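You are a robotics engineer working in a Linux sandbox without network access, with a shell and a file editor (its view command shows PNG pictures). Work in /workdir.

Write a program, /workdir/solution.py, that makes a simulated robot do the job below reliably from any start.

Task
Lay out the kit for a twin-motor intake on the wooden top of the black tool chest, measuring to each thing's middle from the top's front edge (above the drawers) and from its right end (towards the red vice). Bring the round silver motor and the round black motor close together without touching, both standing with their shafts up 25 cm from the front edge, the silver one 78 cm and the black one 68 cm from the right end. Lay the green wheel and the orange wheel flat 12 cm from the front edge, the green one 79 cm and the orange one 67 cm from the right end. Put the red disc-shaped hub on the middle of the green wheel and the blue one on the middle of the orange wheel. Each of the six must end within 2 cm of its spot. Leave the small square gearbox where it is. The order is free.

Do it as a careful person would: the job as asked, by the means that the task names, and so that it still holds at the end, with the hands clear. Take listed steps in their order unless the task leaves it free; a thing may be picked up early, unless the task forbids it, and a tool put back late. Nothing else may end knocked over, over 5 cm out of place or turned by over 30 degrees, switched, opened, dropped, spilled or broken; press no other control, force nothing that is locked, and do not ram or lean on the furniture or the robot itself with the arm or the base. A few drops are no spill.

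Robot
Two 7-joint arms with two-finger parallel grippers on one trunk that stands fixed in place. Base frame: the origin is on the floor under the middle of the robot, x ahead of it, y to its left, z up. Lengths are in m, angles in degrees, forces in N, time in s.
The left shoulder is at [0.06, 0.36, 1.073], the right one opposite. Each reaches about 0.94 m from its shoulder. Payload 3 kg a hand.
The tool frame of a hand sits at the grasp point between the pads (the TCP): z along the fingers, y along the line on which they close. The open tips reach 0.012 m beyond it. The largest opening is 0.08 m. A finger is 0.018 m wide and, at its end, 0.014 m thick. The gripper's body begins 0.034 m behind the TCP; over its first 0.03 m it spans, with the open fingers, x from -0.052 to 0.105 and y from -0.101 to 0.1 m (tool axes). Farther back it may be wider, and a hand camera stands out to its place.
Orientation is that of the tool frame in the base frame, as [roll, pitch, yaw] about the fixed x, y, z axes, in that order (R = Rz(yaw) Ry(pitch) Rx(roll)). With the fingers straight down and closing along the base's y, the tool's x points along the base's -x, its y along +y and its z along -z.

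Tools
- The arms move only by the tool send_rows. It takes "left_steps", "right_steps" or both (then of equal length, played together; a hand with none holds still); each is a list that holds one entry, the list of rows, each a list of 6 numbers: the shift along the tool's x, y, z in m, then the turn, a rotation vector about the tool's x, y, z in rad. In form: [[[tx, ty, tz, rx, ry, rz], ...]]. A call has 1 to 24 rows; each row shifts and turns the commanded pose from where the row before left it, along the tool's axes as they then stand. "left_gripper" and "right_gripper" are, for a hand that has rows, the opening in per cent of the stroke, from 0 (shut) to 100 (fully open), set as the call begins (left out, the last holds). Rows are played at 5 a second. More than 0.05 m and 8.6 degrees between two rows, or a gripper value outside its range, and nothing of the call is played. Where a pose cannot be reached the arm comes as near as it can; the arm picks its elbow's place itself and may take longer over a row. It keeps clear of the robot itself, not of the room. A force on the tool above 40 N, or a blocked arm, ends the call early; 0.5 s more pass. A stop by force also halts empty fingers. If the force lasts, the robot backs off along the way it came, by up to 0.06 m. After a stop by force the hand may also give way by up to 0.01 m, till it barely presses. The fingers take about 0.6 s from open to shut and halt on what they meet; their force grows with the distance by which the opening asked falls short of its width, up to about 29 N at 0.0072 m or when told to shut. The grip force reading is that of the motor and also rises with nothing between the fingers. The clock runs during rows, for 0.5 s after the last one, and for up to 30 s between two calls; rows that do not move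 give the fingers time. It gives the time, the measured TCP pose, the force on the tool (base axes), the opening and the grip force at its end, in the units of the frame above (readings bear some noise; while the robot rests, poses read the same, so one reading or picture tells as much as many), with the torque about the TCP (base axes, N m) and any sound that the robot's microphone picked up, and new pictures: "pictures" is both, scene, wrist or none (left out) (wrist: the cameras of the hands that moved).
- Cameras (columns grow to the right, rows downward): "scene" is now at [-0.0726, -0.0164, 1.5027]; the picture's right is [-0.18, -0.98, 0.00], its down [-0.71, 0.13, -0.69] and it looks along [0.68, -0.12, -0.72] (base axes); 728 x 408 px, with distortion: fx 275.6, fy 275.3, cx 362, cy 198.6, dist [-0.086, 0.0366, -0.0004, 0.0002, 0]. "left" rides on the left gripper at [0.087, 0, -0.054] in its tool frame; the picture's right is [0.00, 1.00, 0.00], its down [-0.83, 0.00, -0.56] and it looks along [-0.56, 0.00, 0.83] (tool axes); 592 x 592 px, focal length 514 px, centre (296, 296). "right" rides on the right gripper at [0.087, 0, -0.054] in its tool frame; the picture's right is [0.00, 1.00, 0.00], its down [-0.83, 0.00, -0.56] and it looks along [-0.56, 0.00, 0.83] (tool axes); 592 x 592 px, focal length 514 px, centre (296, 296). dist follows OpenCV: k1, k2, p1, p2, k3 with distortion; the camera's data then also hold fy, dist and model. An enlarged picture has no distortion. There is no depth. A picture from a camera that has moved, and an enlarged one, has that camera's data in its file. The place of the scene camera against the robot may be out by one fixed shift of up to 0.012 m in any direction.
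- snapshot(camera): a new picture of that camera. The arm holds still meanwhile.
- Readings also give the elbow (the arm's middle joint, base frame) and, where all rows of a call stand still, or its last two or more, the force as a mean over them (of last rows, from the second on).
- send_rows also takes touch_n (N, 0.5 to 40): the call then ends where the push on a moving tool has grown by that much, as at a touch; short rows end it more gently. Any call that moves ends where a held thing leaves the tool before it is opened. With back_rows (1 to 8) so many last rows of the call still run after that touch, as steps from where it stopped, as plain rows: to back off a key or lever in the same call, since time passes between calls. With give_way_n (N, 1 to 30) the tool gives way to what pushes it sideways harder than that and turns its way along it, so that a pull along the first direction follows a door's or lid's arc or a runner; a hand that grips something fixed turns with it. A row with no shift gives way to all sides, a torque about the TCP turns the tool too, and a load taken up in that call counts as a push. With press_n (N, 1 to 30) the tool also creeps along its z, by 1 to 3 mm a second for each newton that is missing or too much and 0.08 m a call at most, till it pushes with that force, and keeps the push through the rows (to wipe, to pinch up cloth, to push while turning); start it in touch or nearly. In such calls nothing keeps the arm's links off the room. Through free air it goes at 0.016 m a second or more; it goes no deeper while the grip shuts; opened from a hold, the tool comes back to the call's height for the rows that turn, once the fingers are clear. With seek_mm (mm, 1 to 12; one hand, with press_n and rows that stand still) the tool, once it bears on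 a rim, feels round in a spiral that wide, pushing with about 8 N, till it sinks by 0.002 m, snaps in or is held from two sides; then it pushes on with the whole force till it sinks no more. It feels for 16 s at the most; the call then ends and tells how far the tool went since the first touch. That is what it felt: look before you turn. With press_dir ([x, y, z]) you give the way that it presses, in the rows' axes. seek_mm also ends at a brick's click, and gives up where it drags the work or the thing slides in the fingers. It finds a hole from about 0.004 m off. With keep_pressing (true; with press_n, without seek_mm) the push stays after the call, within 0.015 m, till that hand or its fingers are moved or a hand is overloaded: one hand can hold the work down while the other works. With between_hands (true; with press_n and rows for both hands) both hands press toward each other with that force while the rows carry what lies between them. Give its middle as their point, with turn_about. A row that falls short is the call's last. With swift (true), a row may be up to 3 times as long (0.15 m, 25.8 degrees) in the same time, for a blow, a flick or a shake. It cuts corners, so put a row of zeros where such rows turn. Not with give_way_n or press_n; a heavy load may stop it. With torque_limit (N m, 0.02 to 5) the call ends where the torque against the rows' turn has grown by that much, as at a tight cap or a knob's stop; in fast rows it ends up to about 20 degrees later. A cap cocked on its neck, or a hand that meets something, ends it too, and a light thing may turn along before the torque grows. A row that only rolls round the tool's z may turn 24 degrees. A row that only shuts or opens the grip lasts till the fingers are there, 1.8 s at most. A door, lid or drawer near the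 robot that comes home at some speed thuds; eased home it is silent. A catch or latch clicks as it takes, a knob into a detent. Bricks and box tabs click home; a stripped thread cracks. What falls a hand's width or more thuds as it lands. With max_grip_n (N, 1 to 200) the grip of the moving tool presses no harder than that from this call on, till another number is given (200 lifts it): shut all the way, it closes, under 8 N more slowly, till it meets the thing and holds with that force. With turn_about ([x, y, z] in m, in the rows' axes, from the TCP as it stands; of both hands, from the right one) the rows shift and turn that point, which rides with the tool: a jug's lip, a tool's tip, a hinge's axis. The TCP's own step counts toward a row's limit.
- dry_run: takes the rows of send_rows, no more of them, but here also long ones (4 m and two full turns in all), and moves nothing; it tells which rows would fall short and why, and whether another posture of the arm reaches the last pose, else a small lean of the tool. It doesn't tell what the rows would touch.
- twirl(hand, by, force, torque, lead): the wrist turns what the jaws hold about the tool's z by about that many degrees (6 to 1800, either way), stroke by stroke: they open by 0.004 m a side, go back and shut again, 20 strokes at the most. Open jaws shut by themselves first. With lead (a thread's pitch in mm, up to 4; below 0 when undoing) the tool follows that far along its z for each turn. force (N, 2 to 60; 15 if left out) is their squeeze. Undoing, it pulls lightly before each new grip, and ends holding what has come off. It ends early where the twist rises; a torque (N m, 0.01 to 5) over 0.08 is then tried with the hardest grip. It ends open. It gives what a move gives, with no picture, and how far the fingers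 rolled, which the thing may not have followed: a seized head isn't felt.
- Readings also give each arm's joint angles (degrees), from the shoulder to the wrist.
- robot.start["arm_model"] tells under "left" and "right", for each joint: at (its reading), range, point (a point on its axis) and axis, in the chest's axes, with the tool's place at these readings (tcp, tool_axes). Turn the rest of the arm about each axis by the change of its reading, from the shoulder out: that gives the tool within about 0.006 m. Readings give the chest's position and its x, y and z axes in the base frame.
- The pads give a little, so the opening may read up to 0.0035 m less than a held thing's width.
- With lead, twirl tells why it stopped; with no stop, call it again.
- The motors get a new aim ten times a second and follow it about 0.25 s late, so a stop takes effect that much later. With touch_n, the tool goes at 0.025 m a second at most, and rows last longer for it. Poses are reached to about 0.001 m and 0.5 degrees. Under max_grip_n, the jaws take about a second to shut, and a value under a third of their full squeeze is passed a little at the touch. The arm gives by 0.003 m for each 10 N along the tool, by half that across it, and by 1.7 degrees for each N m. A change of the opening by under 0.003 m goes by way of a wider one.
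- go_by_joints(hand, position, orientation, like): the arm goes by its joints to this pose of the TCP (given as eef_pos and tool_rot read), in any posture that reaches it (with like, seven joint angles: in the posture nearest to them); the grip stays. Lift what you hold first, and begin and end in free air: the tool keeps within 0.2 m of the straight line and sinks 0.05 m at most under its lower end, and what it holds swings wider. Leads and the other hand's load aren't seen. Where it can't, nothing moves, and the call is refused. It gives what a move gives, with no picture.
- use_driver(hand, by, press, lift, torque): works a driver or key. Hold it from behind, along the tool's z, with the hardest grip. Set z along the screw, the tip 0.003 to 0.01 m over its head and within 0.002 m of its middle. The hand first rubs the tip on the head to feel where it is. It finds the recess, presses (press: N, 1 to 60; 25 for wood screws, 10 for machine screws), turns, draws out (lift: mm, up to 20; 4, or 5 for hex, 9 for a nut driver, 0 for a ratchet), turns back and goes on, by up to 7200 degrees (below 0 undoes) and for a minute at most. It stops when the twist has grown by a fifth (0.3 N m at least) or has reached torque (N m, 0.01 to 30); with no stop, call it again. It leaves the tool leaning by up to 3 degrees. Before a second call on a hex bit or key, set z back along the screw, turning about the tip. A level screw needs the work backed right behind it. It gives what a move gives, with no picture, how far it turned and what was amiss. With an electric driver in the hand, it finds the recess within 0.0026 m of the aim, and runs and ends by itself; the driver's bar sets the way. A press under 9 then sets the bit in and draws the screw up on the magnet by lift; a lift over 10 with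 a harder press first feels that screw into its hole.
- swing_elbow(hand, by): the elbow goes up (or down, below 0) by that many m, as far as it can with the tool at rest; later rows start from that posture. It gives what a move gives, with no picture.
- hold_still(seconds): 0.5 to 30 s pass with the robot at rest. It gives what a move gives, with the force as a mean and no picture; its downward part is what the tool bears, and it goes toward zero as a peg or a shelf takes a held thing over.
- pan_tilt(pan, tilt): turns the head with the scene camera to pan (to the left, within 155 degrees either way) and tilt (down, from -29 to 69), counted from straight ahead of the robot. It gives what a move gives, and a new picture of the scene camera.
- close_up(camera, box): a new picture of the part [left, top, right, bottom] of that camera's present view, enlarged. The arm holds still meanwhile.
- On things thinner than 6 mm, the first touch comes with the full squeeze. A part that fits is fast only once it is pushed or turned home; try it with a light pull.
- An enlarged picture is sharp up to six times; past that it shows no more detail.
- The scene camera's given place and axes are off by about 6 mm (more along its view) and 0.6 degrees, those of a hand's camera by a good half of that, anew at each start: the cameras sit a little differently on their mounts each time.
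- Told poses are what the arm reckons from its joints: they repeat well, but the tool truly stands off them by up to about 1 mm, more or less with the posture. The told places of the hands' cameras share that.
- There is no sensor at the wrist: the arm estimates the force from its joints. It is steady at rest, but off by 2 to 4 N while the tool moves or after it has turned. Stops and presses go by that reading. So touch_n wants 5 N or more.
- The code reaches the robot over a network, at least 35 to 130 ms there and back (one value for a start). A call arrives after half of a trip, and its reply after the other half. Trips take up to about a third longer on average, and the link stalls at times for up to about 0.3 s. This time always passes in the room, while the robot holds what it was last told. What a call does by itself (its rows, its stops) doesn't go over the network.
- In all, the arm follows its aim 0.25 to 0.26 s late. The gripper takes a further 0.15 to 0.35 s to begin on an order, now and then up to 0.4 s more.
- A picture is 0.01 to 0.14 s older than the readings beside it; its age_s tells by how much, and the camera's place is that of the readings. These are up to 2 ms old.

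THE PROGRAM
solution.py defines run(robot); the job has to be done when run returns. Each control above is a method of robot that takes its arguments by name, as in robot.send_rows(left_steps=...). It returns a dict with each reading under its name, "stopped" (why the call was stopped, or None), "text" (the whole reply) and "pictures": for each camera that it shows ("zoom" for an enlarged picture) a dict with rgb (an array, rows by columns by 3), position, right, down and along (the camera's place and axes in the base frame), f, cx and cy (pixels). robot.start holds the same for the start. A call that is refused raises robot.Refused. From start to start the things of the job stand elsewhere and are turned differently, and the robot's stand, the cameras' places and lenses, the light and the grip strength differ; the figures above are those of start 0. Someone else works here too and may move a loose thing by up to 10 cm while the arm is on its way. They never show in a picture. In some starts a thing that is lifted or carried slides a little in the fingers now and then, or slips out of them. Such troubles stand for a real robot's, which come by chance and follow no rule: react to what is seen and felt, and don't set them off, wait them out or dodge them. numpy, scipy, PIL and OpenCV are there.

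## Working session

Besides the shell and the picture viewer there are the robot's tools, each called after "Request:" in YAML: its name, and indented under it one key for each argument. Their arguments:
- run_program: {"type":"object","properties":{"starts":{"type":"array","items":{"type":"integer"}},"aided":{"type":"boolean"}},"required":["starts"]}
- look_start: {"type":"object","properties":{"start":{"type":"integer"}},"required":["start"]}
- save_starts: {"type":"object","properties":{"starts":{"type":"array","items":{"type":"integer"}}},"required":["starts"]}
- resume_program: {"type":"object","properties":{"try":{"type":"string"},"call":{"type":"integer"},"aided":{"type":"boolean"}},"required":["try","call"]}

Start 0 reads:
time_s: 0.0
left_eef_pos: [0.443, 0.1974, 1.3044]
left_tool_rot: [-180.0, 0.0, -180.0]
left_force: [0.0, 0.0, 0.0]
left_wrist_torque: [0.0, 0.0, 0.0]
left_finger_gap: 0.0801
left_grasp_force: 0.0
left_joint angles: [12.9, -23.2, 7.5, 108.0, 3.0, 95.0, 20.1]
left_elbow: [0.01, 0.3602, 1.396]
right_eef_pos: [0.5016, -0.2654, 1.2281]
right_tool_rot: [-180.0, 0.0, 180.0]
right_force: [0.0, 0.0, 0.0]
right_wrist_torque: [0.0, 0.0, 0.0]
right_finger_gap: 0.0801
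right_grasp_force: 0.0
right_joint angles: [5.5, -19.5, 5.5, 116.2, 1.9, 83.3, 10.4]
right_elbow: [0.031, -0.355, 1.3981]
chest position: [-0.0001, 0.0001, 1.0728]
chest axes: [[1.0, 0.0, 0.0], [0.0, 1.0, 0.0], [0.0, 0.0, 1.0]]
head pan, tilt: [-10.2, 46.0]
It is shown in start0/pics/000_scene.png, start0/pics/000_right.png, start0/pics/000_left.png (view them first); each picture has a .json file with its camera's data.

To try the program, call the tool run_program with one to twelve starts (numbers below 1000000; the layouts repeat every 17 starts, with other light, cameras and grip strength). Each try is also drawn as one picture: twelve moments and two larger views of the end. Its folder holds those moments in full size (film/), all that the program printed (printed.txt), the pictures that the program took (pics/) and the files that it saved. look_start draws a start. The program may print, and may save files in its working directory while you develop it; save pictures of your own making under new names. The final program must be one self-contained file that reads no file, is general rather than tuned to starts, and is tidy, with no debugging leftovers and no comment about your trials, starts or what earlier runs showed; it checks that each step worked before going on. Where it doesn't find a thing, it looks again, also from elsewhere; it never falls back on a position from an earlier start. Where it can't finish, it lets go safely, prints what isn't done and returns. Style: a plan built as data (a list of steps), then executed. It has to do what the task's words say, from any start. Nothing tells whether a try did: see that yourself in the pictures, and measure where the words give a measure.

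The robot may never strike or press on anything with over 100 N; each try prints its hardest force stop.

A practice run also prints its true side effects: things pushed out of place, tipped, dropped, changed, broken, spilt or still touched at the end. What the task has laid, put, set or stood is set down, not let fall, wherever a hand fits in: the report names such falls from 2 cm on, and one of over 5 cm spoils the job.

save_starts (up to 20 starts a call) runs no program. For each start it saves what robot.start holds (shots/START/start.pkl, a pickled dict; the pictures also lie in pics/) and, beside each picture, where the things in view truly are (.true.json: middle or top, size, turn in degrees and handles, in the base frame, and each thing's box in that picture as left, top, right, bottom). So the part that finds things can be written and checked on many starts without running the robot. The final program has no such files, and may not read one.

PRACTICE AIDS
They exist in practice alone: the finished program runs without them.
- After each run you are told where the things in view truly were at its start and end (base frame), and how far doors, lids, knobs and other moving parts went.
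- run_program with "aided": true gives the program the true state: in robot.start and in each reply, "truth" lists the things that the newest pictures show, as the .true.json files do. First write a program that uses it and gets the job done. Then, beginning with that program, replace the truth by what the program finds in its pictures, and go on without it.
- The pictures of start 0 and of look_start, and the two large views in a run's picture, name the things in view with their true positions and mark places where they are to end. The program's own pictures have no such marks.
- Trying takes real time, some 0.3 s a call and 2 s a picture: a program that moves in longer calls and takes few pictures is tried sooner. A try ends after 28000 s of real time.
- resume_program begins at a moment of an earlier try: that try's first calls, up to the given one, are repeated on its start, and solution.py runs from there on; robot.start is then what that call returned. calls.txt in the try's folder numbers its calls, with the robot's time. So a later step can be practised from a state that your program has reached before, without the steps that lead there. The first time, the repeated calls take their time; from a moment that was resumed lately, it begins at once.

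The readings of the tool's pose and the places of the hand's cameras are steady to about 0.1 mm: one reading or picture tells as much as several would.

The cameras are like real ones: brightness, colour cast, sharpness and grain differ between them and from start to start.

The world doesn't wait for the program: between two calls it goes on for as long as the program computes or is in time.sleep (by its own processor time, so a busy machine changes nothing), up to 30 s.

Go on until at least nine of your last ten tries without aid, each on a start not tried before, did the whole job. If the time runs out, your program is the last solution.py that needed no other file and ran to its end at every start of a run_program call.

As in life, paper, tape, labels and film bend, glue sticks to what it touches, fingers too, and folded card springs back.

```bash
cd /workdir; ls -laR . | head -50; for f in start0/pics/*.json; do echo $f; cat $f; echo; done; nproc; free -g; python3 -V; pip list 2>/dev/null | head -50
```

```text
.:
total 16
drwxr-xr-x  4 agent agent 4096 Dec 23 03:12 .
drwxr-xr-x 22 root  root  4096 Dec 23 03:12 ..
drwxr-xr-x  2 agent agent 4096 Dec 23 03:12 pics
drwxr-xr-x  3 agent agent 4096 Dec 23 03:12 start0

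./pics:
total 8
drwxr-xr-x 2 agent agent 4096 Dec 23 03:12 .
drwxr-xr-x 4 agent agent 4096 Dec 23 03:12 ..

./start0:
total 12
drwxr-xr-x 3 agent agent 4096 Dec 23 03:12 .
drwxr-xr-x 4 agent agent 4096 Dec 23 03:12 ..
drwxr-xr-x 2 agent agent 4096 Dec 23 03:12 pics

./start0/pics:
total 1208
drwxr-xr-x 2 agent agent   4096 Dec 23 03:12 .
drwxr-xr-x 3 agent agent   4096 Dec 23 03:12 ..
-rw-r--r-- 1 agent agent    191 Jan  1  1970 000_left.json
-rw-r--r-- 1 agent agent 381978 Jan  1  1970 000_left.png
-rw-r--r-- 1 agent agent    195 Jan  1  1970 000_right.json
-rw-r--r-- 1 agent agent 386699 Jan  1  1970 000_right.png
-rw-r--r-- 1 agent agent    278 Jan  1  1970 000_scene.json
-rw-r--r-- 1 agent agent 442367 Jan  1  1970 000_scene.png
start0/pics/000_left.json
{"position": [0.3577, 0.198, 1.3584], "right": [0.001, 1.0, 0.0008], "down": [0.827, -0.0013, 0.5622], "along": [0.5622, 0.0002, -0.827], "f": 513.6, "cx": 296.0, "cy": 296.0, "age_s": 0.036}
start0/pics/000_right.json
{"position": [0.4149, -0.2658, 1.2821], "right": [0.001, 1.0, 0.0011], "down": [0.8271, -0.0015, 0.5621], "along": [0.5621, 0.0004, -0.8271], "f": 513.6, "cx": 296.0, "cy": 296.0, "age_s": 0.021}
start0/pics/000_scene.json
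{"position": [-0.0726, -0.0164, 1.5027], "right": [-0.1771, -0.9842, 0.0], "down": [-0.7079, 0.1274, -0.6947], "along": [0.6837, -0.123, -0.7193], "f": 275.6, "cx": 362.0, "cy": 198.6, "fy": 275.3, "dist": [-0.086, 0.0366, -0.0004, 0.0002, 0], "model": "radial", "age_s": 0.046}
2
               total        used        free      shared  buff/cache   available
Mem:               3           0           3           0           0           3
Swap:              0           0           0
Python 3.13.15
```

View /workdir/start0/pics/000_scene.png

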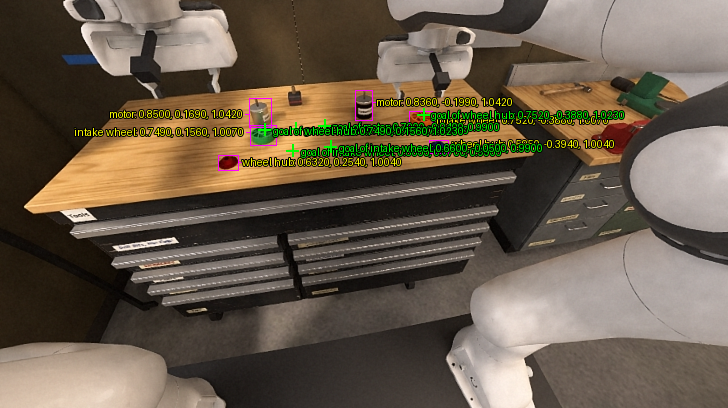

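View /workdir/start0/pics/000_right.png

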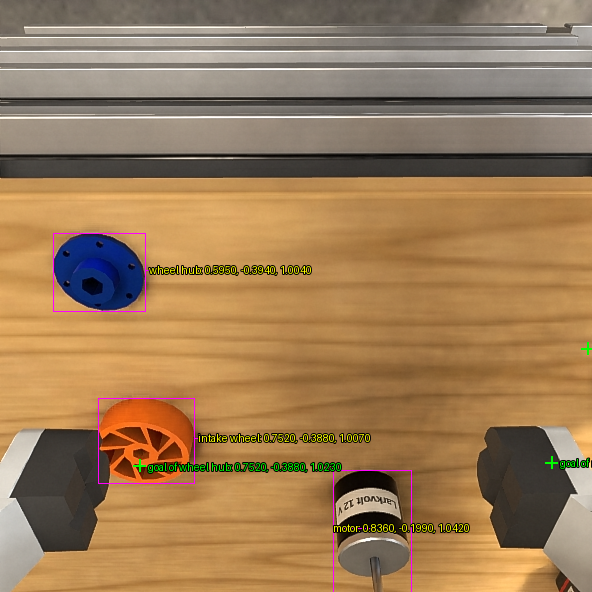

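View /workdir/start0/pics/000_left.png

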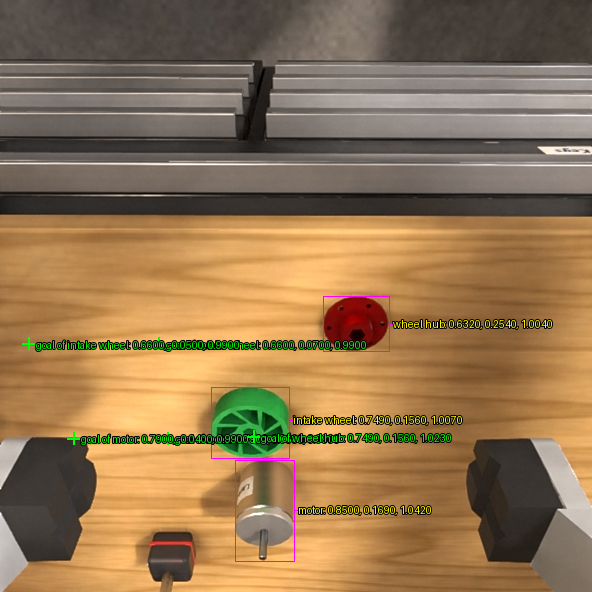

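Request:
save_starts:
  starts: [0,1,2,3,4,5,6,7,8,9,10,11,12,13,14,15,16,17,18,19]

```text
shots/0: start.pkl, pics/000_scene.true.json, pics/000_right.true.json, pics/000_left.true.json
shots/1: start.pkl, pics/000_scene.true.json, pics/000_right.true.json, pics/000_left.true.json
shots/2: start.pkl, pics/000_scene.true.json, pics/000_right.true.json, pics/000_left.true.json
shots/3: start.pkl, pics/000_scene.true.json, pics/000_right.true.json, pics/000_left.true.json
shots/4: start.pkl, pics/000_scene.true.json, pics/000_right.true.json, pics/000_left.true.json
shots/5: start.pkl, pics/000_scene.true.json, pics/000_right.true.json, pics/000_left.true.json
shots/6: start.pkl, pics/000_scene.true.json, pics/000_right.true.json, pics/000_left.true.json
shots/7: start.pkl, pics/000_scene.true.json, pics/000_right.true.json, pics/000_left.true.json
shots/8: start.pkl, pics/000_scene.true.json, pics/000_right.true.json, pics/000_left.true.json
shots/9: start.pkl, pics/000_scene.true.json, pics/000_right.true.json, pics/000_left.true.json
shots/10: start.pkl, pics/000_scene.true.json, pics/000_right.true.json, pics/000_left.true.json
shots/11: start.pkl, pics/000_scene.true.json, pics/000_right.true.json, pics/000_left.true.json
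shots/12: start.pkl, pics/000_scene.true.json, pics/000_right.true.json, pics/000_left.true.json
shots/13: start.pkl, pics/000_scene.true.json, pics/000_right.true.json, pics/000_left.true.json
shots/14: start.pkl, pics/000_scene.true.json, pics/000_right.true.json, pics/000_left.true.json
shots/15: start.pkl, pics/000_scene.true.json, pics/000_right.true.json, pics/000_left.true.json
shots/16: start.pkl, pics/000_scene.true.json, pics/000_right.true.json, pics/000_left.true.json
shots/17: start.pkl, pics/000_scene.true.json, pics/000_right.true.json, pics/000_left.true.json
shots/18: start.pkl, pics/000_scene.true.json, pics/000_right.true.json, pics/000_left.true.json
shots/19: start.pkl, pics/000_scene.true.json, pics/000_right.true.json, pics/000_left.true.json
```

```bash
cd /workdir; ls -R shots/0; for f in shots/0/pics/*.true.json; do echo $f; cat $f; echo; done; python3 -c "
import pickle,numpy as np,cv2,scipy
print(cv2.__version__, scipy.__version__, np.__version__)
s=pickle.load(open('shots/0/start.pkl','rb'))
for k,v in s.items():
    if k=='pictures':
        for c,p in v.items(): print(c,{a:(b if a!='rgb' else (b.shape,b.dtype)) for a,b in p.items()})
    else: print(k,v)
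"
```

```text
shots/0:
pics
start.pkl

shots/0/pics:
000_left.json
000_left.png
000_left.true.json
000_right.json
000_right.png
000_right.true.json
000_scene.json
000_scene.png
000_scene.true.json
shots/0/pics/000_left.true.json
{"time_s": 0.0, "things": [{"name": "motor", "centre": [0.85, 0.169, 1.042], "size": [0.06, 0.06, 0.095], "yaw": 0.0, "tilt": 0, "foot_top_z": [0.995, 1.09], "box": [235, 460, 294, 561]}, {"name": "tool chest top", "top": [0.85, 0.02, 0.995], "size": [1.4, 0.54], "yaw": -90.0}, {"name": "motor", "centre": [0.836, -0.199, 1.042], "size": [0.06, 0.06, 0.095], "yaw": -79.0, "tilt": 0, "foot_top_z": [0.995, 1.09]}, {"name": "intake wheel", "centre": [0.749, 0.156, 1.007], "size": [0.076, 0.076, 0.025], "yaw": 132.0, "tilt": 0, "foot_top_z": [0.995, 1.02], "box": [211, 387, 289, 458]}, {"name": "intake wheel", "centre": [0.752, -0.388, 1.007], "size": [0.076, 0.076, 0.025], "yaw": 49.0, "tilt": 0, "foot_top_z": [0.995, 1.02]}, {"name": "wheel hub", "centre": [0.632, 0.254, 1.004], "size": [0.058, 0.058, 0.018], "yaw": -84.0, "tilt": 0, "foot_top_z": [0.995, 1.013], "box": [323, 296, 389, 351]}, {"name": "wheel hub", "centre": [0.595, -0.394, 1.004], "size": [0.058, 0.058, 0.018], "yaw": 46.0, "tilt": 0, "foot_top_z": [0.995, 1.013]}]}
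shots/0/pics/000_right.true.json
{"time_s": 0.0, "things": [{"name": "motor", "centre": [0.85, 0.169, 1.042], "size": [0.06, 0.06, 0.095], "yaw": 0.0, "tilt": 0, "foot_top_z": [0.995, 1.09]}, {"name": "tool chest top", "top": [0.85, 0.02, 0.995], "size": [1.4, 0.54], "yaw": -90.0}, {"name": "motor", "centre": [0.836, -0.199, 1.042], "size": [0.06, 0.06, 0.095], "yaw": -79.0, "tilt": 0, "foot_top_z": [0.995, 1.09], "box": [333, 470, 411, 592]}, {"name": "intake wheel", "centre": [0.749, 0.156, 1.007], "size": [0.076, 0.076, 0.025], "yaw": 132.0, "tilt": 0, "foot_top_z": [0.995, 1.02]}, {"name": "intake wheel", "centre": [0.752, -0.388, 1.007], "size": [0.076, 0.076, 0.025], "yaw": 49.0, "tilt": 0, "foot_top_z": [0.995, 1.02], "box": [98, 398, 194, 483]}, {"name": "wheel hub", "centre": [0.632, 0.254, 1.004], "size": [0.058, 0.058, 0.018], "yaw": -84.0, "tilt": 0, "foot_top_z": [0.995, 1.013]}, {"name": "wheel hub", "centre": [0.595, -0.394, 1.004], "size": [0.058, 0.058, 0.018], "yaw": 46.0, "tilt": 0, "foot_top_z": [0.995, 1.013], "box": [53, 233, 145, 311]}]}
shots/0/pics/000_scene.true.json
{"time_s": 0.0, "things": [{"name": "motor", "centre": [0.85, 0.169, 1.042], "size": [0.06, 0.06, 0.095], "yaw": 0.0, "tilt": 0, "foot_top_z": [0.995, 1.09], "box": [249, 98, 271, 127]}, {"name": "tool chest top", "top": [0.85, 0.02, 0.995], "size": [1.4, 0.54], "yaw": -90.0}, {"name": "motor", "centre": [0.836, -0.199, 1.042], "size": [0.06, 0.06, 0.095], "yaw": -79.0, "tilt": 0, "foot_top_z": [0.995, 1.09], "box": [355, 90, 372, 120]}, {"name": "intake wheel", "centre": [0.749, 0.156, 1.007], "size": [0.076, 0.076, 0.025], "yaw": 132.0, "tilt": 0, "foot_top_z": [0.995, 1.02], "box": [250, 125, 276, 145]}, {"name": "intake wheel", "centre": [0.752, -0.388, 1.007], "size": [0.076, 0.076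, 0.025], "yaw": 49.0, "tilt": 0, "foot_top_z": [0.995, 1.02], "box": [409, 111, 432, 128]}, {"name": "wheel hub", "centre": [0.632, 0.254, 1.004], "size": [0.058, 0.058, 0.018], "yaw": -84.0, "tilt": 0, "foot_top_z": [0.995, 1.013], "box": [218, 155, 238, 170]}, {"name": "wheel hub", "centre": [0.595, -0.394, 1.004], "size": [0.058, 0.058, 0.018], "yaw": 46.0, "tilt": 0, "foot_top_z": [0.995, 1.013], "box": [429, 140, 448, 153]}]}
4.12.0 1.16.1 2.3.5
stopped None
text time_s: 0.0
left_eef_pos: [0.443, 0.1974, 1.3044]
left_tool_rot: [-180.0, 0.0, -180.0]
left_force: [0.0, 0.0, 0.0]
left_wrist_torque: [0.0, 0.0, 0.0]
left_finger_gap: 0.0801
left_grasp_force: 0.0
left_joint angles: [12.9, -23.2, 7.5, 108.0, 3.0, 95.0, 20.1]
left_elbow: [0.01, 0.3602, 1.396]
right_eef_pos: [0.5016, -0.2654, 1.2281]
right_tool_rot: [-180.0, 0.0, 180.0]
right_force: [0.0, 0.0, 0.0]
right_wrist_torque: [0.0, 0.0, 0.0]
right_finger_gap: 0.0801
right_grasp_force: 0.0
right_joint angles: [5.5, -19.5, 5.5, 116.2, 1.9, 83.3, 10.4]
right_elbow: [0.031, -0.355, 1.3981]
chest position: [-0.0001, 0.0001, 1.0728]
chest axes: [[1.0, 0.0, 0.0], [0.0, 1.0, 0.0], [0.0, 0.0, 1.0]]
head pan, tilt: [-10.2, 46.0]
time_s 0.0
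left_eef_pos [0.443, 0.1974, 1.3044]
left_tool_rot [-180.0, 0.0, -180.0]
left_force [0.0, 0.0, 0.0]
left_wrist_torque [0.0, 0.0, 0.0]
left_finger_gap 0.0801
left_grasp_force 0.0
left_joint angles [12.9, -23.2, 7.5, 108.0, 3.0, 95.0, 20.1]
left_elbow [0.01, 0.3602, 1.396]
right_eef_pos [0.5016, -0.2654, 1.2281]
right_tool_rot [-180.0, 0.0, 180.0]
right_force [0.0, 0.0, 0.0]
right_wrist_torque [0.0, 0.0, 0.0]
right_finger_gap 0.0801
right_grasp_force 0.0
right_joint angles [5.5, -19.5, 5.5, 116.2, 1.9, 83.3, 10.4]
right_elbow [0.031, -0.355, 1.3981]
chest position [-0.0001, 0.0001, 1.0728]
chest axes [[1.0, 0.0, 0.0], [0.0, 1.0, 0.0], [0.0, 0.0, 1.0]]
head pan, tilt [-10.2, 46.0]
scene {'position': array([-0.0726, -0.0164,  1.5027]), 'right': array([-0.1771, -0.9842,  0.    ]), 'down': array([-0.7079,  0.1274, -0.6947]), 'along': array([ 0.6837, -0.123 , -0.7193]), 'f': 275.6, 'cx': 362.0, 'cy': 198.6, 'fy': 275.3, 'dist': array([-0.086 ,  0.0366, -0.0004,  0.0002,  0.    ]), 'model': 'radial', 'age_s': 0.046, 'rgb': ((408, 728, 3), dtype('uint8'))}
right {'position': array([ 0.4149, -0.2658,  1.2821]), 'right': array([0.001 , 1.    , 0.0011]), 'down': array([ 0.8271, -0.0015,  0.5621]), 'along': array([ 5.621e-01,  4.000e-04, -8.271e-01]), 'f': 513.6, 'cx': 296.0, 'cy': 296.0, 'age_s': 0.021, 'rgb': ((592, 592, 3), dtype('uint8'))}
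left {'position': array([0.3577, 0.198 , 1.3584]), 'right': array([1.e-03, 1.e+00, 8.e-04]), 'down': array([ 0.827 , -0.0013,  0.5622]), 'along': array([ 5.622e-01,  2.000e-04, -8.270e-01]), 'f': 513.6, 'cx': 296.0, 'cy': 296.0, 'age_s': 0.036, 'rgb': ((592, 592, 3), dtype('uint8'))}
arm_model {'left': {'at': [12.86, -23.17, 7.55, 107.96, 2.99, 95.05, 20.07], 'range': [[-164.0, 164.0], [-99.0, 99.0], [-164.0, 164.0], [6.0, 174.0], [-164.0, 164.0], [-33.0, 179.0], [-209.0, 119.0]], 'point': [[0.06, 0.36, 0.0], [0.06, 0.36, 0.0], [-0.0612, 0.3877, 0.2905], [0.0097, 0.3604, 0.3227], [0.3607, 0.2276, 0.4384], [0.3607, 0.2276, 0.4384], [0.4433, 0.1974, 0.3313]], 'axis': [[0.0, 0.0, -1.0], [0.2225, 0.9749, 0.0], [0.3836, -0.0876, -0.9193], [0.3383, 0.9396, 0.0517], [-0.9357, 0.3417, -0.0876], [0.3431, 0.9393, -0.0002], [0.0005, 0.0001, 1.0]], 'slides': [False, False, False, False, False, False, False], 'tcp': [0.4433, 0.1974, 0.2313], 'tool_axes': [[-1.0, -0.0001, 0.0005], [-0.0001, 1.0, -0.0001], [-0.0005, -0.0001, -1.0]]}, 'right': {'at': [5.49, -19.53, 5.48, 116.17, 1.85, 83.3, 10.42], 'range': [[-164.0, 164.0], [-99.0, 99.0], [-164.0, 164.0], [6.0, 174.0], [-164.0, 164.0], [-33.0, 179.0], [-209.0, 119.0]], 'point': [[0.06, -0.36, 0.0], [0.06, -0.36, 0.0], [-0.0452, -0.3701, 0.2978], [0.0311, -0.3549, 0.3253], [0.4152, -0.2814, 0.3622], [0.4152, -0.2814, 0.3622], [0.5017, -0.2655, 0.2552]], 'axis': [[0.0, 0.0, 1.0], [-0.0957, 0.9954, 0.0], [-0.3328, -0.032, 0.9425], [-0.1848, 0.9823, -0.0319], [0.9767, 0.1799, -0.117], [-0.1812, 0.9835, 0.0002], [-0.0004, 0.0001, -1.0]], 'slides': [False, False, False, False, False, False, False], 'tcp': [0.5016, -0.2654, 0.1552], 'tool_axes': [[-1.0, -0.0003, 0.0004], [-0.0003, 1.0, 0.0001], [-0.0004, 0.0001, -1.0]]}}
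```

```bash
cd /workdir; cat > summ.py <<'E'
import pickle,json,sys,numpy as np
for i in map(int,sys.argv[1:]):
    s=pickle.load(open(f'shots/{i}/start.pkl','rb'))
    t=json.load(open(f'shots/{i}/pics/000_scene.true.json'))['things']
    print(i,'chest',s['chest position'],'head',s['head pan, tilt'],'L',s['left_eef_pos'],s['left_tool_rot'],'R',s['right_eef_pos'],s['right_tool_rot'], 'f',s['pictures']['left']['f'],s['pictures']['right']['f'],s['pictures']['scene']['f'], list(s['pictures']['left'].keys()) if 'dist' in s['pictures']['left'] else '')
    for x in t: print('    ',x['name'],x.get('centre',x.get('top')),x['size'],x['yaw'],x.get('tilt'),x.get('foot_top_z'))
E
python3 summ.py $(seq 0 19)
python3 -c "
from PIL import Image
for k in range(2):
    im=Image.new('RGB',(728*2,408*5))
    for j in range(10):
        im.paste(Image.open(f'shots/{k*10+j}/pics/000_scene.png'),((j%2)*728,(j//2)*408))
    im.save(f'pics/m{k}.png')
"
```

```text
0 chest [-0.0001, 0.0001, 1.0728] head [-10.2, 46.0] L [0.443, 0.1974, 1.3044] [-180.0, 0.0, -180.0] R [0.5016, -0.2654, 1.2281] [-180.0, 0.0, 180.0] f 513.6 513.6 275.6 
     motor [0.85, 0.169, 1.042] [0.06, 0.06, 0.095] 0.0 0 [0.995, 1.09]
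     tool chest top [0.85, 0.02, 0.995] [1.4, 0.54] -90.0 None None
     motor [0.836, -0.199, 1.042] [0.06, 0.06, 0.095] -79.0 0 [0.995, 1.09]
     intake wheel [0.749, 0.156, 1.007] [0.076, 0.076, 0.025] 132.0 0 [0.995, 1.02]
     intake wheel [0.752, -0.388, 1.007] [0.076, 0.076, 0.025] 49.0 0 [0.995, 1.02]
     wheel hub [0.632, 0.254, 1.004] [0.058, 0.058, 0.018] -84.0 0 [0.995, 1.013]
     wheel hub [0.595, -0.394, 1.004] [0.058, 0.058, 0.018] 46.0 0 [0.995, 1.013]
1 chest [0.0, 0.0, 1.0731] head [-12.0, 29.0] L [0.6066, 0.2185, 1.2352] [180.0, 0.0, 180.0] R [0.5341, -0.2153, 1.2021] [179.9, 0.1, 180.0] f 513.6 513.6 327.6 
     motor [0.837, 0.268, 1.042] [0.06, 0.06, 0.095] 94.0 0 [0.995, 1.09]
     tool chest top [0.85, 0.07, 0.995] [1.4, 0.54] -90.0 None None
     motor [0.809, -0.184, 1.042] [0.06, 0.06, 0.095] 71.0 0 [0.995, 1.09]
     intake wheel [0.646, 0.057, 1.007] [0.076, 0.076, 0.025] 1.0 0 [0.995, 1.02]
     intake wheel [0.666, -0.081, 1.007] [0.076, 0.076, 0.025] 92.0 0 [0.995, 1.02]
     wheel hub [0.586, 0.298, 1.004] [0.058, 0.058, 0.018] -75.0 0 [0.995, 1.013]
     wheel hub [0.59, -0.341, 1.004] [0.058, 0.058, 0.018] -117.0 0 [0.995, 1.013]
     gearbox [0.941, 0.15, 1.03] [0.05, 0.05, 0.07] 0.0 0 [0.995, 1.065]
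2 chest [-0.0001, 0.0, 1.0729] head [0.0, 21.2] L [0.5825, 0.1771, 1.222] [-180.0, 0.0, 179.9] R [0.5943, -0.3612, 1.2306] [-180.0, 0.0, -180.0] f 513.6 513.6 300.8 
     motor [0.868, 0.174, 1.042] [0.06, 0.06, 0.095] 146.0 0 [0.995, 1.09]
     tool chest top [0.85, -0.03, 0.995] [1.4, 0.54] -90.0 None None
     motor [0.828, -0.258, 1.042] [0.06, 0.06, 0.095] 30.0 0 [0.995, 1.09]
     intake wheel [0.743, 0.269, 1.007] [0.076, 0.076, 0.025] -61.0 0 [0.995, 1.02]
     intake wheel [0.706, -0.19, 1.007] [0.076, 0.076, 0.025] -91.0 0 [0.995, 1.02]
     wheel hub [0.729, 0.128, 1.004] [0.058, 0.058, 0.018] 174.0 0 [0.995, 1.013]
     wheel hub [0.643, -0.422, 1.004] [0.058, 0.058, 0.018] 118.0 0 [0.995, 1.013]
3 chest [0.0, -0.0, 1.0731] head [-6.3, 28.5] L [0.6247, 0.2218, 1.2096] [179.9, -0.1, 179.9] R [0.5766, -0.2977, 1.2026] [179.9, -0.1, 179.9] f 513.6 513.6 284.0 
     motor [0.841, 0.136, 1.042] [0.06, 0.06, 0.095] 99.0 0 [0.995, 1.09]
     tool chest top [0.85, 0.02, 0.995] [1.4, 0.54] -90.0 None None
     motor [0.832, -0.197, 1.042] [0.06, 0.06, 0.095] 32.0 0 [0.995, 1.09]
     intake wheel [0.74, 0.214, 1.007] [0.076, 0.076, 0.025] 166.0 0 [0.995, 1.02]
     intake wheel [0.734, -0.313, 1.007] [0.076, 0.076, 0.025] -146.0 0 [0.995, 1.02]
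     wheel hub [0.67, 0.379, 1.004] [0.058, 0.058, 0.018] -62.0 0 [0.995, 1.013]
     wheel hub [0.63, -0.427, 1.004] [0.058, 0.058, 0.018] 167.0 0 [0.995, 1.013]
     gearbox [0.98, 0.041, 1.03] [0.05, 0.05, 0.07] 0.0 0 [0.995, 1.065]
4 chest [0.0002, -0.0001, 1.0729] head [-3.7, 36.5] L [0.5028, 0.2443, 1.2109] [180.0, 0.1, -180.0] R [0.4468, -0.1889, 1.305] [179.9, -0.1, -179.9] f 513.6 513.6 272.0 
     motor [0.82, 0.373, 1.042] [0.06, 0.06, 0.095] -96.0 0 [0.995, 1.09]
     tool chest top [0.85, 0.07, 0.995] [1.4, 0.54] -90.0 None None
     motor [0.843, -0.146, 1.042] [0.06, 0.06, 0.095] -119.0 0 [0.995, 1.09]
     intake wheel [0.674, 0.202, 1.007] [0.076, 0.076, 0.025] 22.0 0 [0.995, 1.02]
     intake wheel [0.719, -0.223, 1.007] [0.076, 0.076, 0.025] 126.0 0 [0.995, 1.02]
     wheel hub [0.598, 0.354, 1.004] [0.058, 0.058, 0.018] -170.0 0 [0.995, 1.013]
     wheel hub [0.601, -0.191, 1.004] [0.058, 0.058, 0.018] 115.0 0 [0.995, 1.013]
5 chest [0.0, 0.0001, 1.0731] head [-0.7, 41.2] L [0.5603, 0.3053, 1.2725] [-180.0, 0.0, 180.0] R [0.5585, -0.2157, 1.3011] [-180.0, -0.1, -180.0] f 513.6 513.6 368.3 
     motor [0.832, 0.295, 1.042] [0.06, 0.06, 0.095] 11.0 0 [0.995, 1.09]
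     tool chest top [0.9, 0.07, 0.995] [1.4, 0.54] -90.0 None None
     motor [0.829, -0.159, 1.042] [0.06, 0.06, 0.095] -92.0 0 [0.995, 1.09]
     intake wheel [0.725, 0.341, 1.007] [0.076, 0.076, 0.025] 163.0 0 [0.995, 1.02]
     intake wheel [0.712, -0.078, 1.007] [0.076, 0.076, 0.025] 74.0 0 [0.995, 1.02]
     wheel hub [0.621, 0.449, 1.004] [0.058, 0.058, 0.018] 79.0 0 [0.995, 1.013]
     wheel hub [0.643, -0.223, 1.004] [0.058, 0.058, 0.018] -120.0 0 [0.995, 1.013]
6 chest [-0.0001, -0.0001, 1.073] head [10.1, 35.8] L [0.5992, 0.3457, 1.2801] [-180.0, 0.0, 180.0] R [0.5535, -0.1431, 1.2555] [-180.0, 0.0, 180.0] f 513.6 513.6 287.3 
     motor [0.801, 0.338, 1.042] [0.06, 0.06, 0.095] -90.0 0 [0.995, 1.09]
     tool chest top [0.85, 0.07, 0.995] [1.4, 0.54] -90.0 None None
     motor [0.805, -0.18, 1.042] [0.06, 0.06, 0.095] -96.0 0 [0.995, 1.09]
     intake wheel [0.66, 0.229, 1.007] [0.076, 0.076, 0.025] -10.0 0 [0.995, 1.02]
     intake wheel [0.657, -0.182, 1.007] [0.076, 0.076, 0.025] -75.0 0 [0.995, 1.02]
     wheel hub [0.658, 0.414, 1.004] [0.058, 0.058, 0.018] 133.0 0 [0.995, 1.013]
     wheel hub [0.691, -0.354, 1.004] [0.058, 0.058, 0.018] -168.0 0 [0.995, 1.013]
7 chest [0.0, 0.0001, 1.073] head [-7.7, 34.4] L [0.5474, 0.1827, 1.2296] [-180.0, 0.0, 180.0] R [0.566, -0.2091, 1.2769] [-180.0, 0.0, 180.0] f 513.6 513.6 360.6 
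     motor [0.861, 0.099, 1.042] [0.06, 0.06, 0.095] -26.0 0 [0.995, 1.09]
     tool chest top [0.85, 0.02, 0.995] [1.4, 0.54] -90.0 None None
     motor [0.865, -0.226, 1.042] [0.06, 0.06, 0.095] 64.0 0 [0.995, 1.09]
     intake wheel [0.754, 0.206, 1.007] [0.076, 0.076, 0.025] -82.0 0 [0.995, 1.02]
     intake wheel [0.736, -0.324, 1.007] [0.076, 0.076, 0.025] 114.0 0 [0.995, 1.02]
     wheel hub [0.579, 0.349, 1.004] [0.058, 0.058, 0.018] 169.0 0 [0.995, 1.013]
     wheel hub [0.572, -0.402, 1.004] [0.058, 0.058, 0.018] 39.0 0 [0.995, 1.013]
8 chest [-0.0002, 0.0001, 1.0728] head [-5.4, 43.5] L [0.6028, 0.2952, 1.2704] [180.0, 0.0, 179.9] R [0.5054, -0.1868, 1.2776] [180.0, 0.0, -180.0] f 513.6 513.6 277.9 
     motor [0.835, 0.14, 1.042] [0.06, 0.06, 0.095] 92.0 0 [0.995, 1.09]
     tool chest top [0.85, 0.02, 0.995] [1.4, 0.54] -90.0 None None
     motor [0.853, -0.192, 1.042] [0.06, 0.06, 0.095] -174.0 0 [0.995, 1.09]
     intake wheel [0.781, 0.277, 1.007] [0.076, 0.076, 0.025] -143.0 0 [0.995, 1.02]
     intake wheel [0.742, -0.315, 1.007] [0.076, 0.076, 0.025] -122.0 0 [0.995, 1.02]
     wheel hub [0.659, 0.36, 1.004] [0.058, 0.058, 0.018] 57.0 0 [0.995, 1.013]
     wheel hub [0.608, -0.33, 1.004] [0.058, 0.058, 0.018] -31.0 0 [0.995, 1.013]
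9 chest [-0.0001, 0.0, 1.0728] head [-10.0, 28.4] L [0.4727, 0.2596, 1.2279] [-180.0, 0.0, -180.0] R [0.6289, -0.2032, 1.2367] [-180.0, 0.0, -180.0] f 513.6 513.6 266.9 
     motor [0.846, 0.25, 1.042] [0.06, 0.06, 0.095] 128.0 0 [0.995, 1.09]
     tool chest top [0.9, 0.02, 0.995] [1.4, 0.54] -90.0 None None
     motor [0.853, -0.226, 1.042] [0.06, 0.06, 0.095] 82.0 0 [0.995, 1.09]
     intake wheel [0.72, 0.173, 1.007] [0.076, 0.076, 0.025] 59.0 0 [0.995, 1.02]
     intake wheel [0.69, -0.349, 1.007] [0.076, 0.076, 0.025] -116.0 0 [0.995, 1.02]
     wheel hub [0.699, 0.415, 1.004] [0.058, 0.058, 0.018] -139.0 0 [0.995, 1.013]
     wheel hub [0.686, -0.242, 1.004] [0.058, 0.058, 0.018] -52.0 0 [0.995, 1.013]
10 chest [0.0, -0.0001, 1.0729] head [-22.8, 25.5] L [0.4844, -0.018, 1.2074] [-180.0, -0.1, -179.9] R [0.3829, -0.4078, 1.2341] [-180.0, 0.0, 180.0] f 513.6 513.6 324.8 
     motor [0.838, -0.316, 1.042] [0.06, 0.06, 0.095] -56.0 0 [0.995, 1.09]
     tool chest top [0.651, -0.551, 0.995] [1.4, 0.54] -135.0 None None
     motor [0.478, -0.684, 1.042] [0.06, 0.06, 0.095] 87.0 0 [0.995, 1.09]
     intake wheel [0.683, -0.287, 1.007] [0.076, 0.076, 0.025] -111.0 0 [0.995, 1.02]
     intake wheel [0.315, -0.633, 1.007] [0.076, 0.076, 0.025] -32.0 0 [0.995, 1.02]
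     wheel hub [0.651, -0.173, 1.004] [0.058, 0.058, 0.018] 107.0 0 [0.995, 1.013]
     wheel hub [0.356, -0.521, 1.004] [0.058, 0.058, 0.018] -130.0 0 [0.995, 1.013]
11 chest [-0.0001, -0.0002, 1.073] head [0.1, 30.7] L [0.5019, 0.2205, 1.2526] [180.0, 0.0, -180.0] R [0.4619, -0.1487, 1.3022] [-180.0, -0.1, 179.9] f 513.6 513.6 268.7 
     motor [0.845, 0.307, 1.042] [0.06, 0.06, 0.095] 93.0 0 [0.995, 1.09]
     tool chest top [0.9, 0.02, 0.995] [1.4, 0.54] -90.0 None None
     motor [0.824, -0.208, 1.042] [0.06, 0.06, 0.095] -99.0 0 [0.995, 1.09]
     intake wheel [0.739, 0.171, 1.007] [0.076, 0.076, 0.025] -99.0 0 [0.995, 1.02]
     intake wheel [0.701, -0.324, 1.007] [0.076, 0.076, 0.025] 110.0 0 [0.995, 1.02]
     wheel hub [0.703, 0.36, 1.004] [0.058, 0.058, 0.018] -123.0 0 [0.995, 1.013]
     wheel hub [0.684, -0.168, 1.004] [0.058, 0.058, 0.018] 172.0 0 [0.995, 1.013]
12 chest [-0.0001, -0.0001, 1.073] head [14.2, 39.7] L [0.4845, 0.2811, 1.305] [-179.9, -0.1, 180.0] R [0.5649, -0.2255, 1.2685] [-180.0, 0.0, -180.0] f 513.6 513.6 301.1 
     motor [0.813, 0.313, 1.042] [0.06, 0.06, 0.095] -3.0 0 [0.995, 1.09]
     tool chest top [0.85, 0.07, 0.995] [1.4, 0.54] -90.0 None None
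     motor [0.829, -0.135, 1.042] [0.06, 0.06, 0.095] 53.0 0 [0.995, 1.09]
     intake wheel [0.72, 0.331, 1.007] [0.076, 0.076, 0.025] -163.0 0 [0.995, 1.02]
     intake wheel [0.729, -0.183, 1.007] [0.076, 0.076, 0.025] -78.0 0 [0.995, 1.02]
     wheel hub [0.601, 0.351, 1.004] [0.058, 0.058, 0.018] -115.0 0 [0.995, 1.013]
     wheel hub [0.605, -0.216, 1.004] [0.058, 0.058, 0.018] 150.0 0 [0.995, 1.013]
13 chest [-0.0, 0.0, 1.0731] head [9.5, 27.1] L [0.5008, 0.2267, 1.2025] [180.0, 0.1, 180.0] R [0.5543, -0.223, 1.2531] [180.0, 0.0, 180.0] f 513.6 513.6 360.7 
     motor [0.848, 0.17, 1.042] [0.06, 0.06, 0.095] -16.0 0 [0.995, 1.09]
     tool chest top [0.9, 0.07, 0.995] [1.4, 0.54] -90.0 None None
     motor [0.859, -0.15, 1.042] [0.06, 0.06, 0.095] 0.0 0 [0.995, 1.09]
     intake wheel [0.721, 0.39, 1.007] [0.076, 0.076, 0.025] -79.0 0 [0.995, 1.02]
     intake wheel [0.733, -0.127, 1.007] [0.076, 0.076, 0.025] 48.0 0 [0.995, 1.02]
     wheel hub [0.684, 0.489, 1.004] [0.058, 0.058, 0.018] 55.0 0 [0.995, 1.013]
     wheel hub [0.734, -0.345, 1.004] [0.058, 0.058, 0.018] -19.0 0 [0.995, 1.013]
14 chest [-0.0, 0.0001, 1.073] head [-2.1, 27.3] L [0.554, 0.3251, 1.2075] [180.0, 0.0, 179.9] R [0.4973, -0.1327, 1.2406] [180.0, 0.1, 180.0] f 513.6 513.6 281.1 
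     motor [0.864, 0.388, 1.042] [0.06, 0.06, 0.095] 148.0 0 [0.995, 1.09]
     tool chest top [0.9, 0.07, 0.995] [1.4, 0.54] -90.0 None None
     motor [0.848, -0.133, 1.042] [0.06, 0.06, 0.095] -41.0 0 [0.995, 1.09]
     intake wheel [0.731, 0.237, 1.007] [0.076, 0.076, 0.025] 108.0 0 [0.995, 1.02]
     intake wheel [0.733, -0.102, 1.007] [0.076, 0.076, 0.025] 54.0 0 [0.995, 1.02]
     wheel hub [0.729, 0.36, 1.004] [0.058, 0.058, 0.018] -56.0 0 [0.995, 1.013]
     wheel hub [0.629, -0.323, 1.004] [0.058, 0.058, 0.018] 67.0 0 [0.995, 1.013]
15 chest [0.0, 0.0001, 1.0732] head [6.4, 23.9] L [0.4899, 0.2057, 1.2741] [180.0, -0.1, 180.0] R [0.4638, -0.1421, 1.2747] [-180.0, -0.1, -180.0] f 513.6 513.6 319.3 
     motor [0.868, 0.229, 1.042] [0.06, 0.06, 0.095] 175.0 0 [0.995, 1.09]
     tool chest top [0.85, 0.02, 0.995] [1.4, 0.54] -90.0 None None
     motor [0.84, -0.253, 1.042] [0.06, 0.06, 0.095] 91.0 0 [0.995, 1.09]
     intake wheel [0.756, 0.318, 1.007] [0.076, 0.076, 0.025] -95.0 0 [0.995, 1.02]
     intake wheel [0.73, -0.275, 1.007] [0.076, 0.076, 0.025] 0.0 0 [0.995, 1.02]
     wheel hub [0.572, 0.394, 1.004] [0.058, 0.058, 0.018] -153.0 0 [0.995, 1.013]
     wheel hub [0.773, -0.138, 1.004] [0.058, 0.058, 0.018] 122.0 0 [0.995, 1.013]
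16 chest [-0.0001, 0.0001, 1.0731] head [9.8, 32.8] L [0.555, 0.2618, 1.2582] [180.0, 0.0, 180.0] R [0.6577, -0.2231, 1.2276] [-180.0, 0.0, -180.0] f 513.6 513.6 269.0 
     motor [0.822, 0.302, 1.042] [0.06, 0.06, 0.095] 33.0 0 [0.995, 1.09]
     tool chest top [0.85, 0.02, 0.995] [1.4, 0.54] -90.0 None None
     motor [0.842, -0.197, 1.042] [0.06, 0.06, 0.095] 42.0 0 [0.995, 1.09]
     intake wheel [0.705, 0.303, 1.007] [0.076, 0.076, 0.025] -78.0 0 [0.995, 1.02]
     intake wheel [0.663, -0.195, 1.007] [0.076, 0.076, 0.025] -125.0 0 [0.995, 1.02]
     wheel hub [0.618, 0.397, 1.004] [0.058, 0.058, 0.018] -97.0 0 [0.995, 1.013]
     wheel hub [0.674, -0.409, 1.004] [0.058, 0.058, 0.018] 16.0 0 [0.995, 1.013]
17 chest [0.0001, -0.0, 1.0731] head [-11.4, 32.6] L [0.6328, 0.1734, 1.2335] [-180.0, 0.0, 179.9] R [0.5424, -0.2164, 1.2413] [180.0, 0.0, -180.0] f 513.6 513.6 351.9 
     motor [0.85, 0.169, 1.042] [0.06, 0.06, 0.095] 0.0 0 [0.995, 1.09]
     tool chest top [0.85, 0.02, 0.995] [1.4, 0.54] -90.0 None None
     motor [0.836, -0.199, 1.042] [0.06, 0.06, 0.095] -79.0 0 [0.995, 1.09]
     intake wheel [0.749, 0.156, 1.007] [0.076, 0.076, 0.025] 132.0 0 [0.995, 1.02]
     intake wheel [0.752, -0.388, 1.007] [0.076, 0.076, 0.025] 49.0 0 [0.995, 1.02]
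     wheel hub [0.632, 0.254, 1.004] [0.058, 0.058, 0.018] -84.0 0 [0.995, 1.013]
     wheel hub [0.595, -0.394, 1.004] [0.058, 0.058, 0.018] 46.0 0 [0.995, 1.013]
     gearbox [0.98, 0.049, 1.03] [0.05, 0.05, 0.07] 0.0 0 [0.995, 1.065]
18 chest [-0.0, -0.0, 1.073] head [-0.4, 43.6] L [0.6004, 0.2529, 1.2582] [180.0, 0.0, -180.0] R [0.556, -0.2674, 1.2376] [-179.9, -0.1, -179.9] f 513.6 513.6 352.5 
     motor [0.837, 0.268, 1.042] [0.06, 0.06, 0.095] 94.0 0 [0.995, 1.09]
     tool chest top [0.85, 0.07, 0.995] [1.4, 0.54] -90.0 None None
     motor [0.809, -0.184, 1.042] [0.06, 0.06, 0.095] 71.0 0 [0.995, 1.09]
     intake wheel [0.646, 0.057, 1.007] [0.076, 0.076, 0.025] 1.0 0 [0.995, 1.02]
     intake wheel [0.666, -0.081, 1.007] [0.076, 0.076, 0.025] 92.0 0 [0.995, 1.02]
     wheel hub [0.586, 0.298, 1.004] [0.058, 0.058, 0.018] -75.0 0 [0.995, 1.013]
     wheel hub [0.59, -0.341, 1.004] [0.058, 0.058, 0.018] -117.0 0 [0.995, 1.013]
     gearbox [0.941, 0.15, 1.03] [0.05, 0.05, 0.07] 0.0 0 [0.995, 1.065]
19 chest [0.0002, -0.0001, 1.073] head [-10.8, 38.5] L [0.4841, 0.1757, 1.2427] [180.0, 0.0, -179.9] R [0.5706, -0.3012, 1.2412] [180.0, 0.0, -180.0] f 513.6 513.6 359.4 
     motor [0.868, 0.174, 1.042] [0.06, 0.06, 0.095] 146.0 0 [0.995, 1.09]
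     tool chest top [0.85, -0.03, 0.995] [1.4, 0.54] -90.0 None None
     motor [0.828, -0.258, 1.042] [0.06, 0.06, 0.095] 30.0 0 [0.995, 1.09]
     intake wheel [0.743, 0.269, 1.007] [0.076, 0.076, 0.025] -61.0 0 [0.995, 1.02]
     intake wheel [0.706, -0.19, 1.007] [0.076, 0.076, 0.025] -91.0 0 [0.995, 1.02]
     wheel hub [0.729, 0.128, 1.004] [0.058, 0.058, 0.018] 174.0 0 [0.995, 1.013]
     wheel hub [0.643, -0.422, 1.004] [0.058, 0.058, 0.018] 118.0 0 [0.995, 1.013]
```

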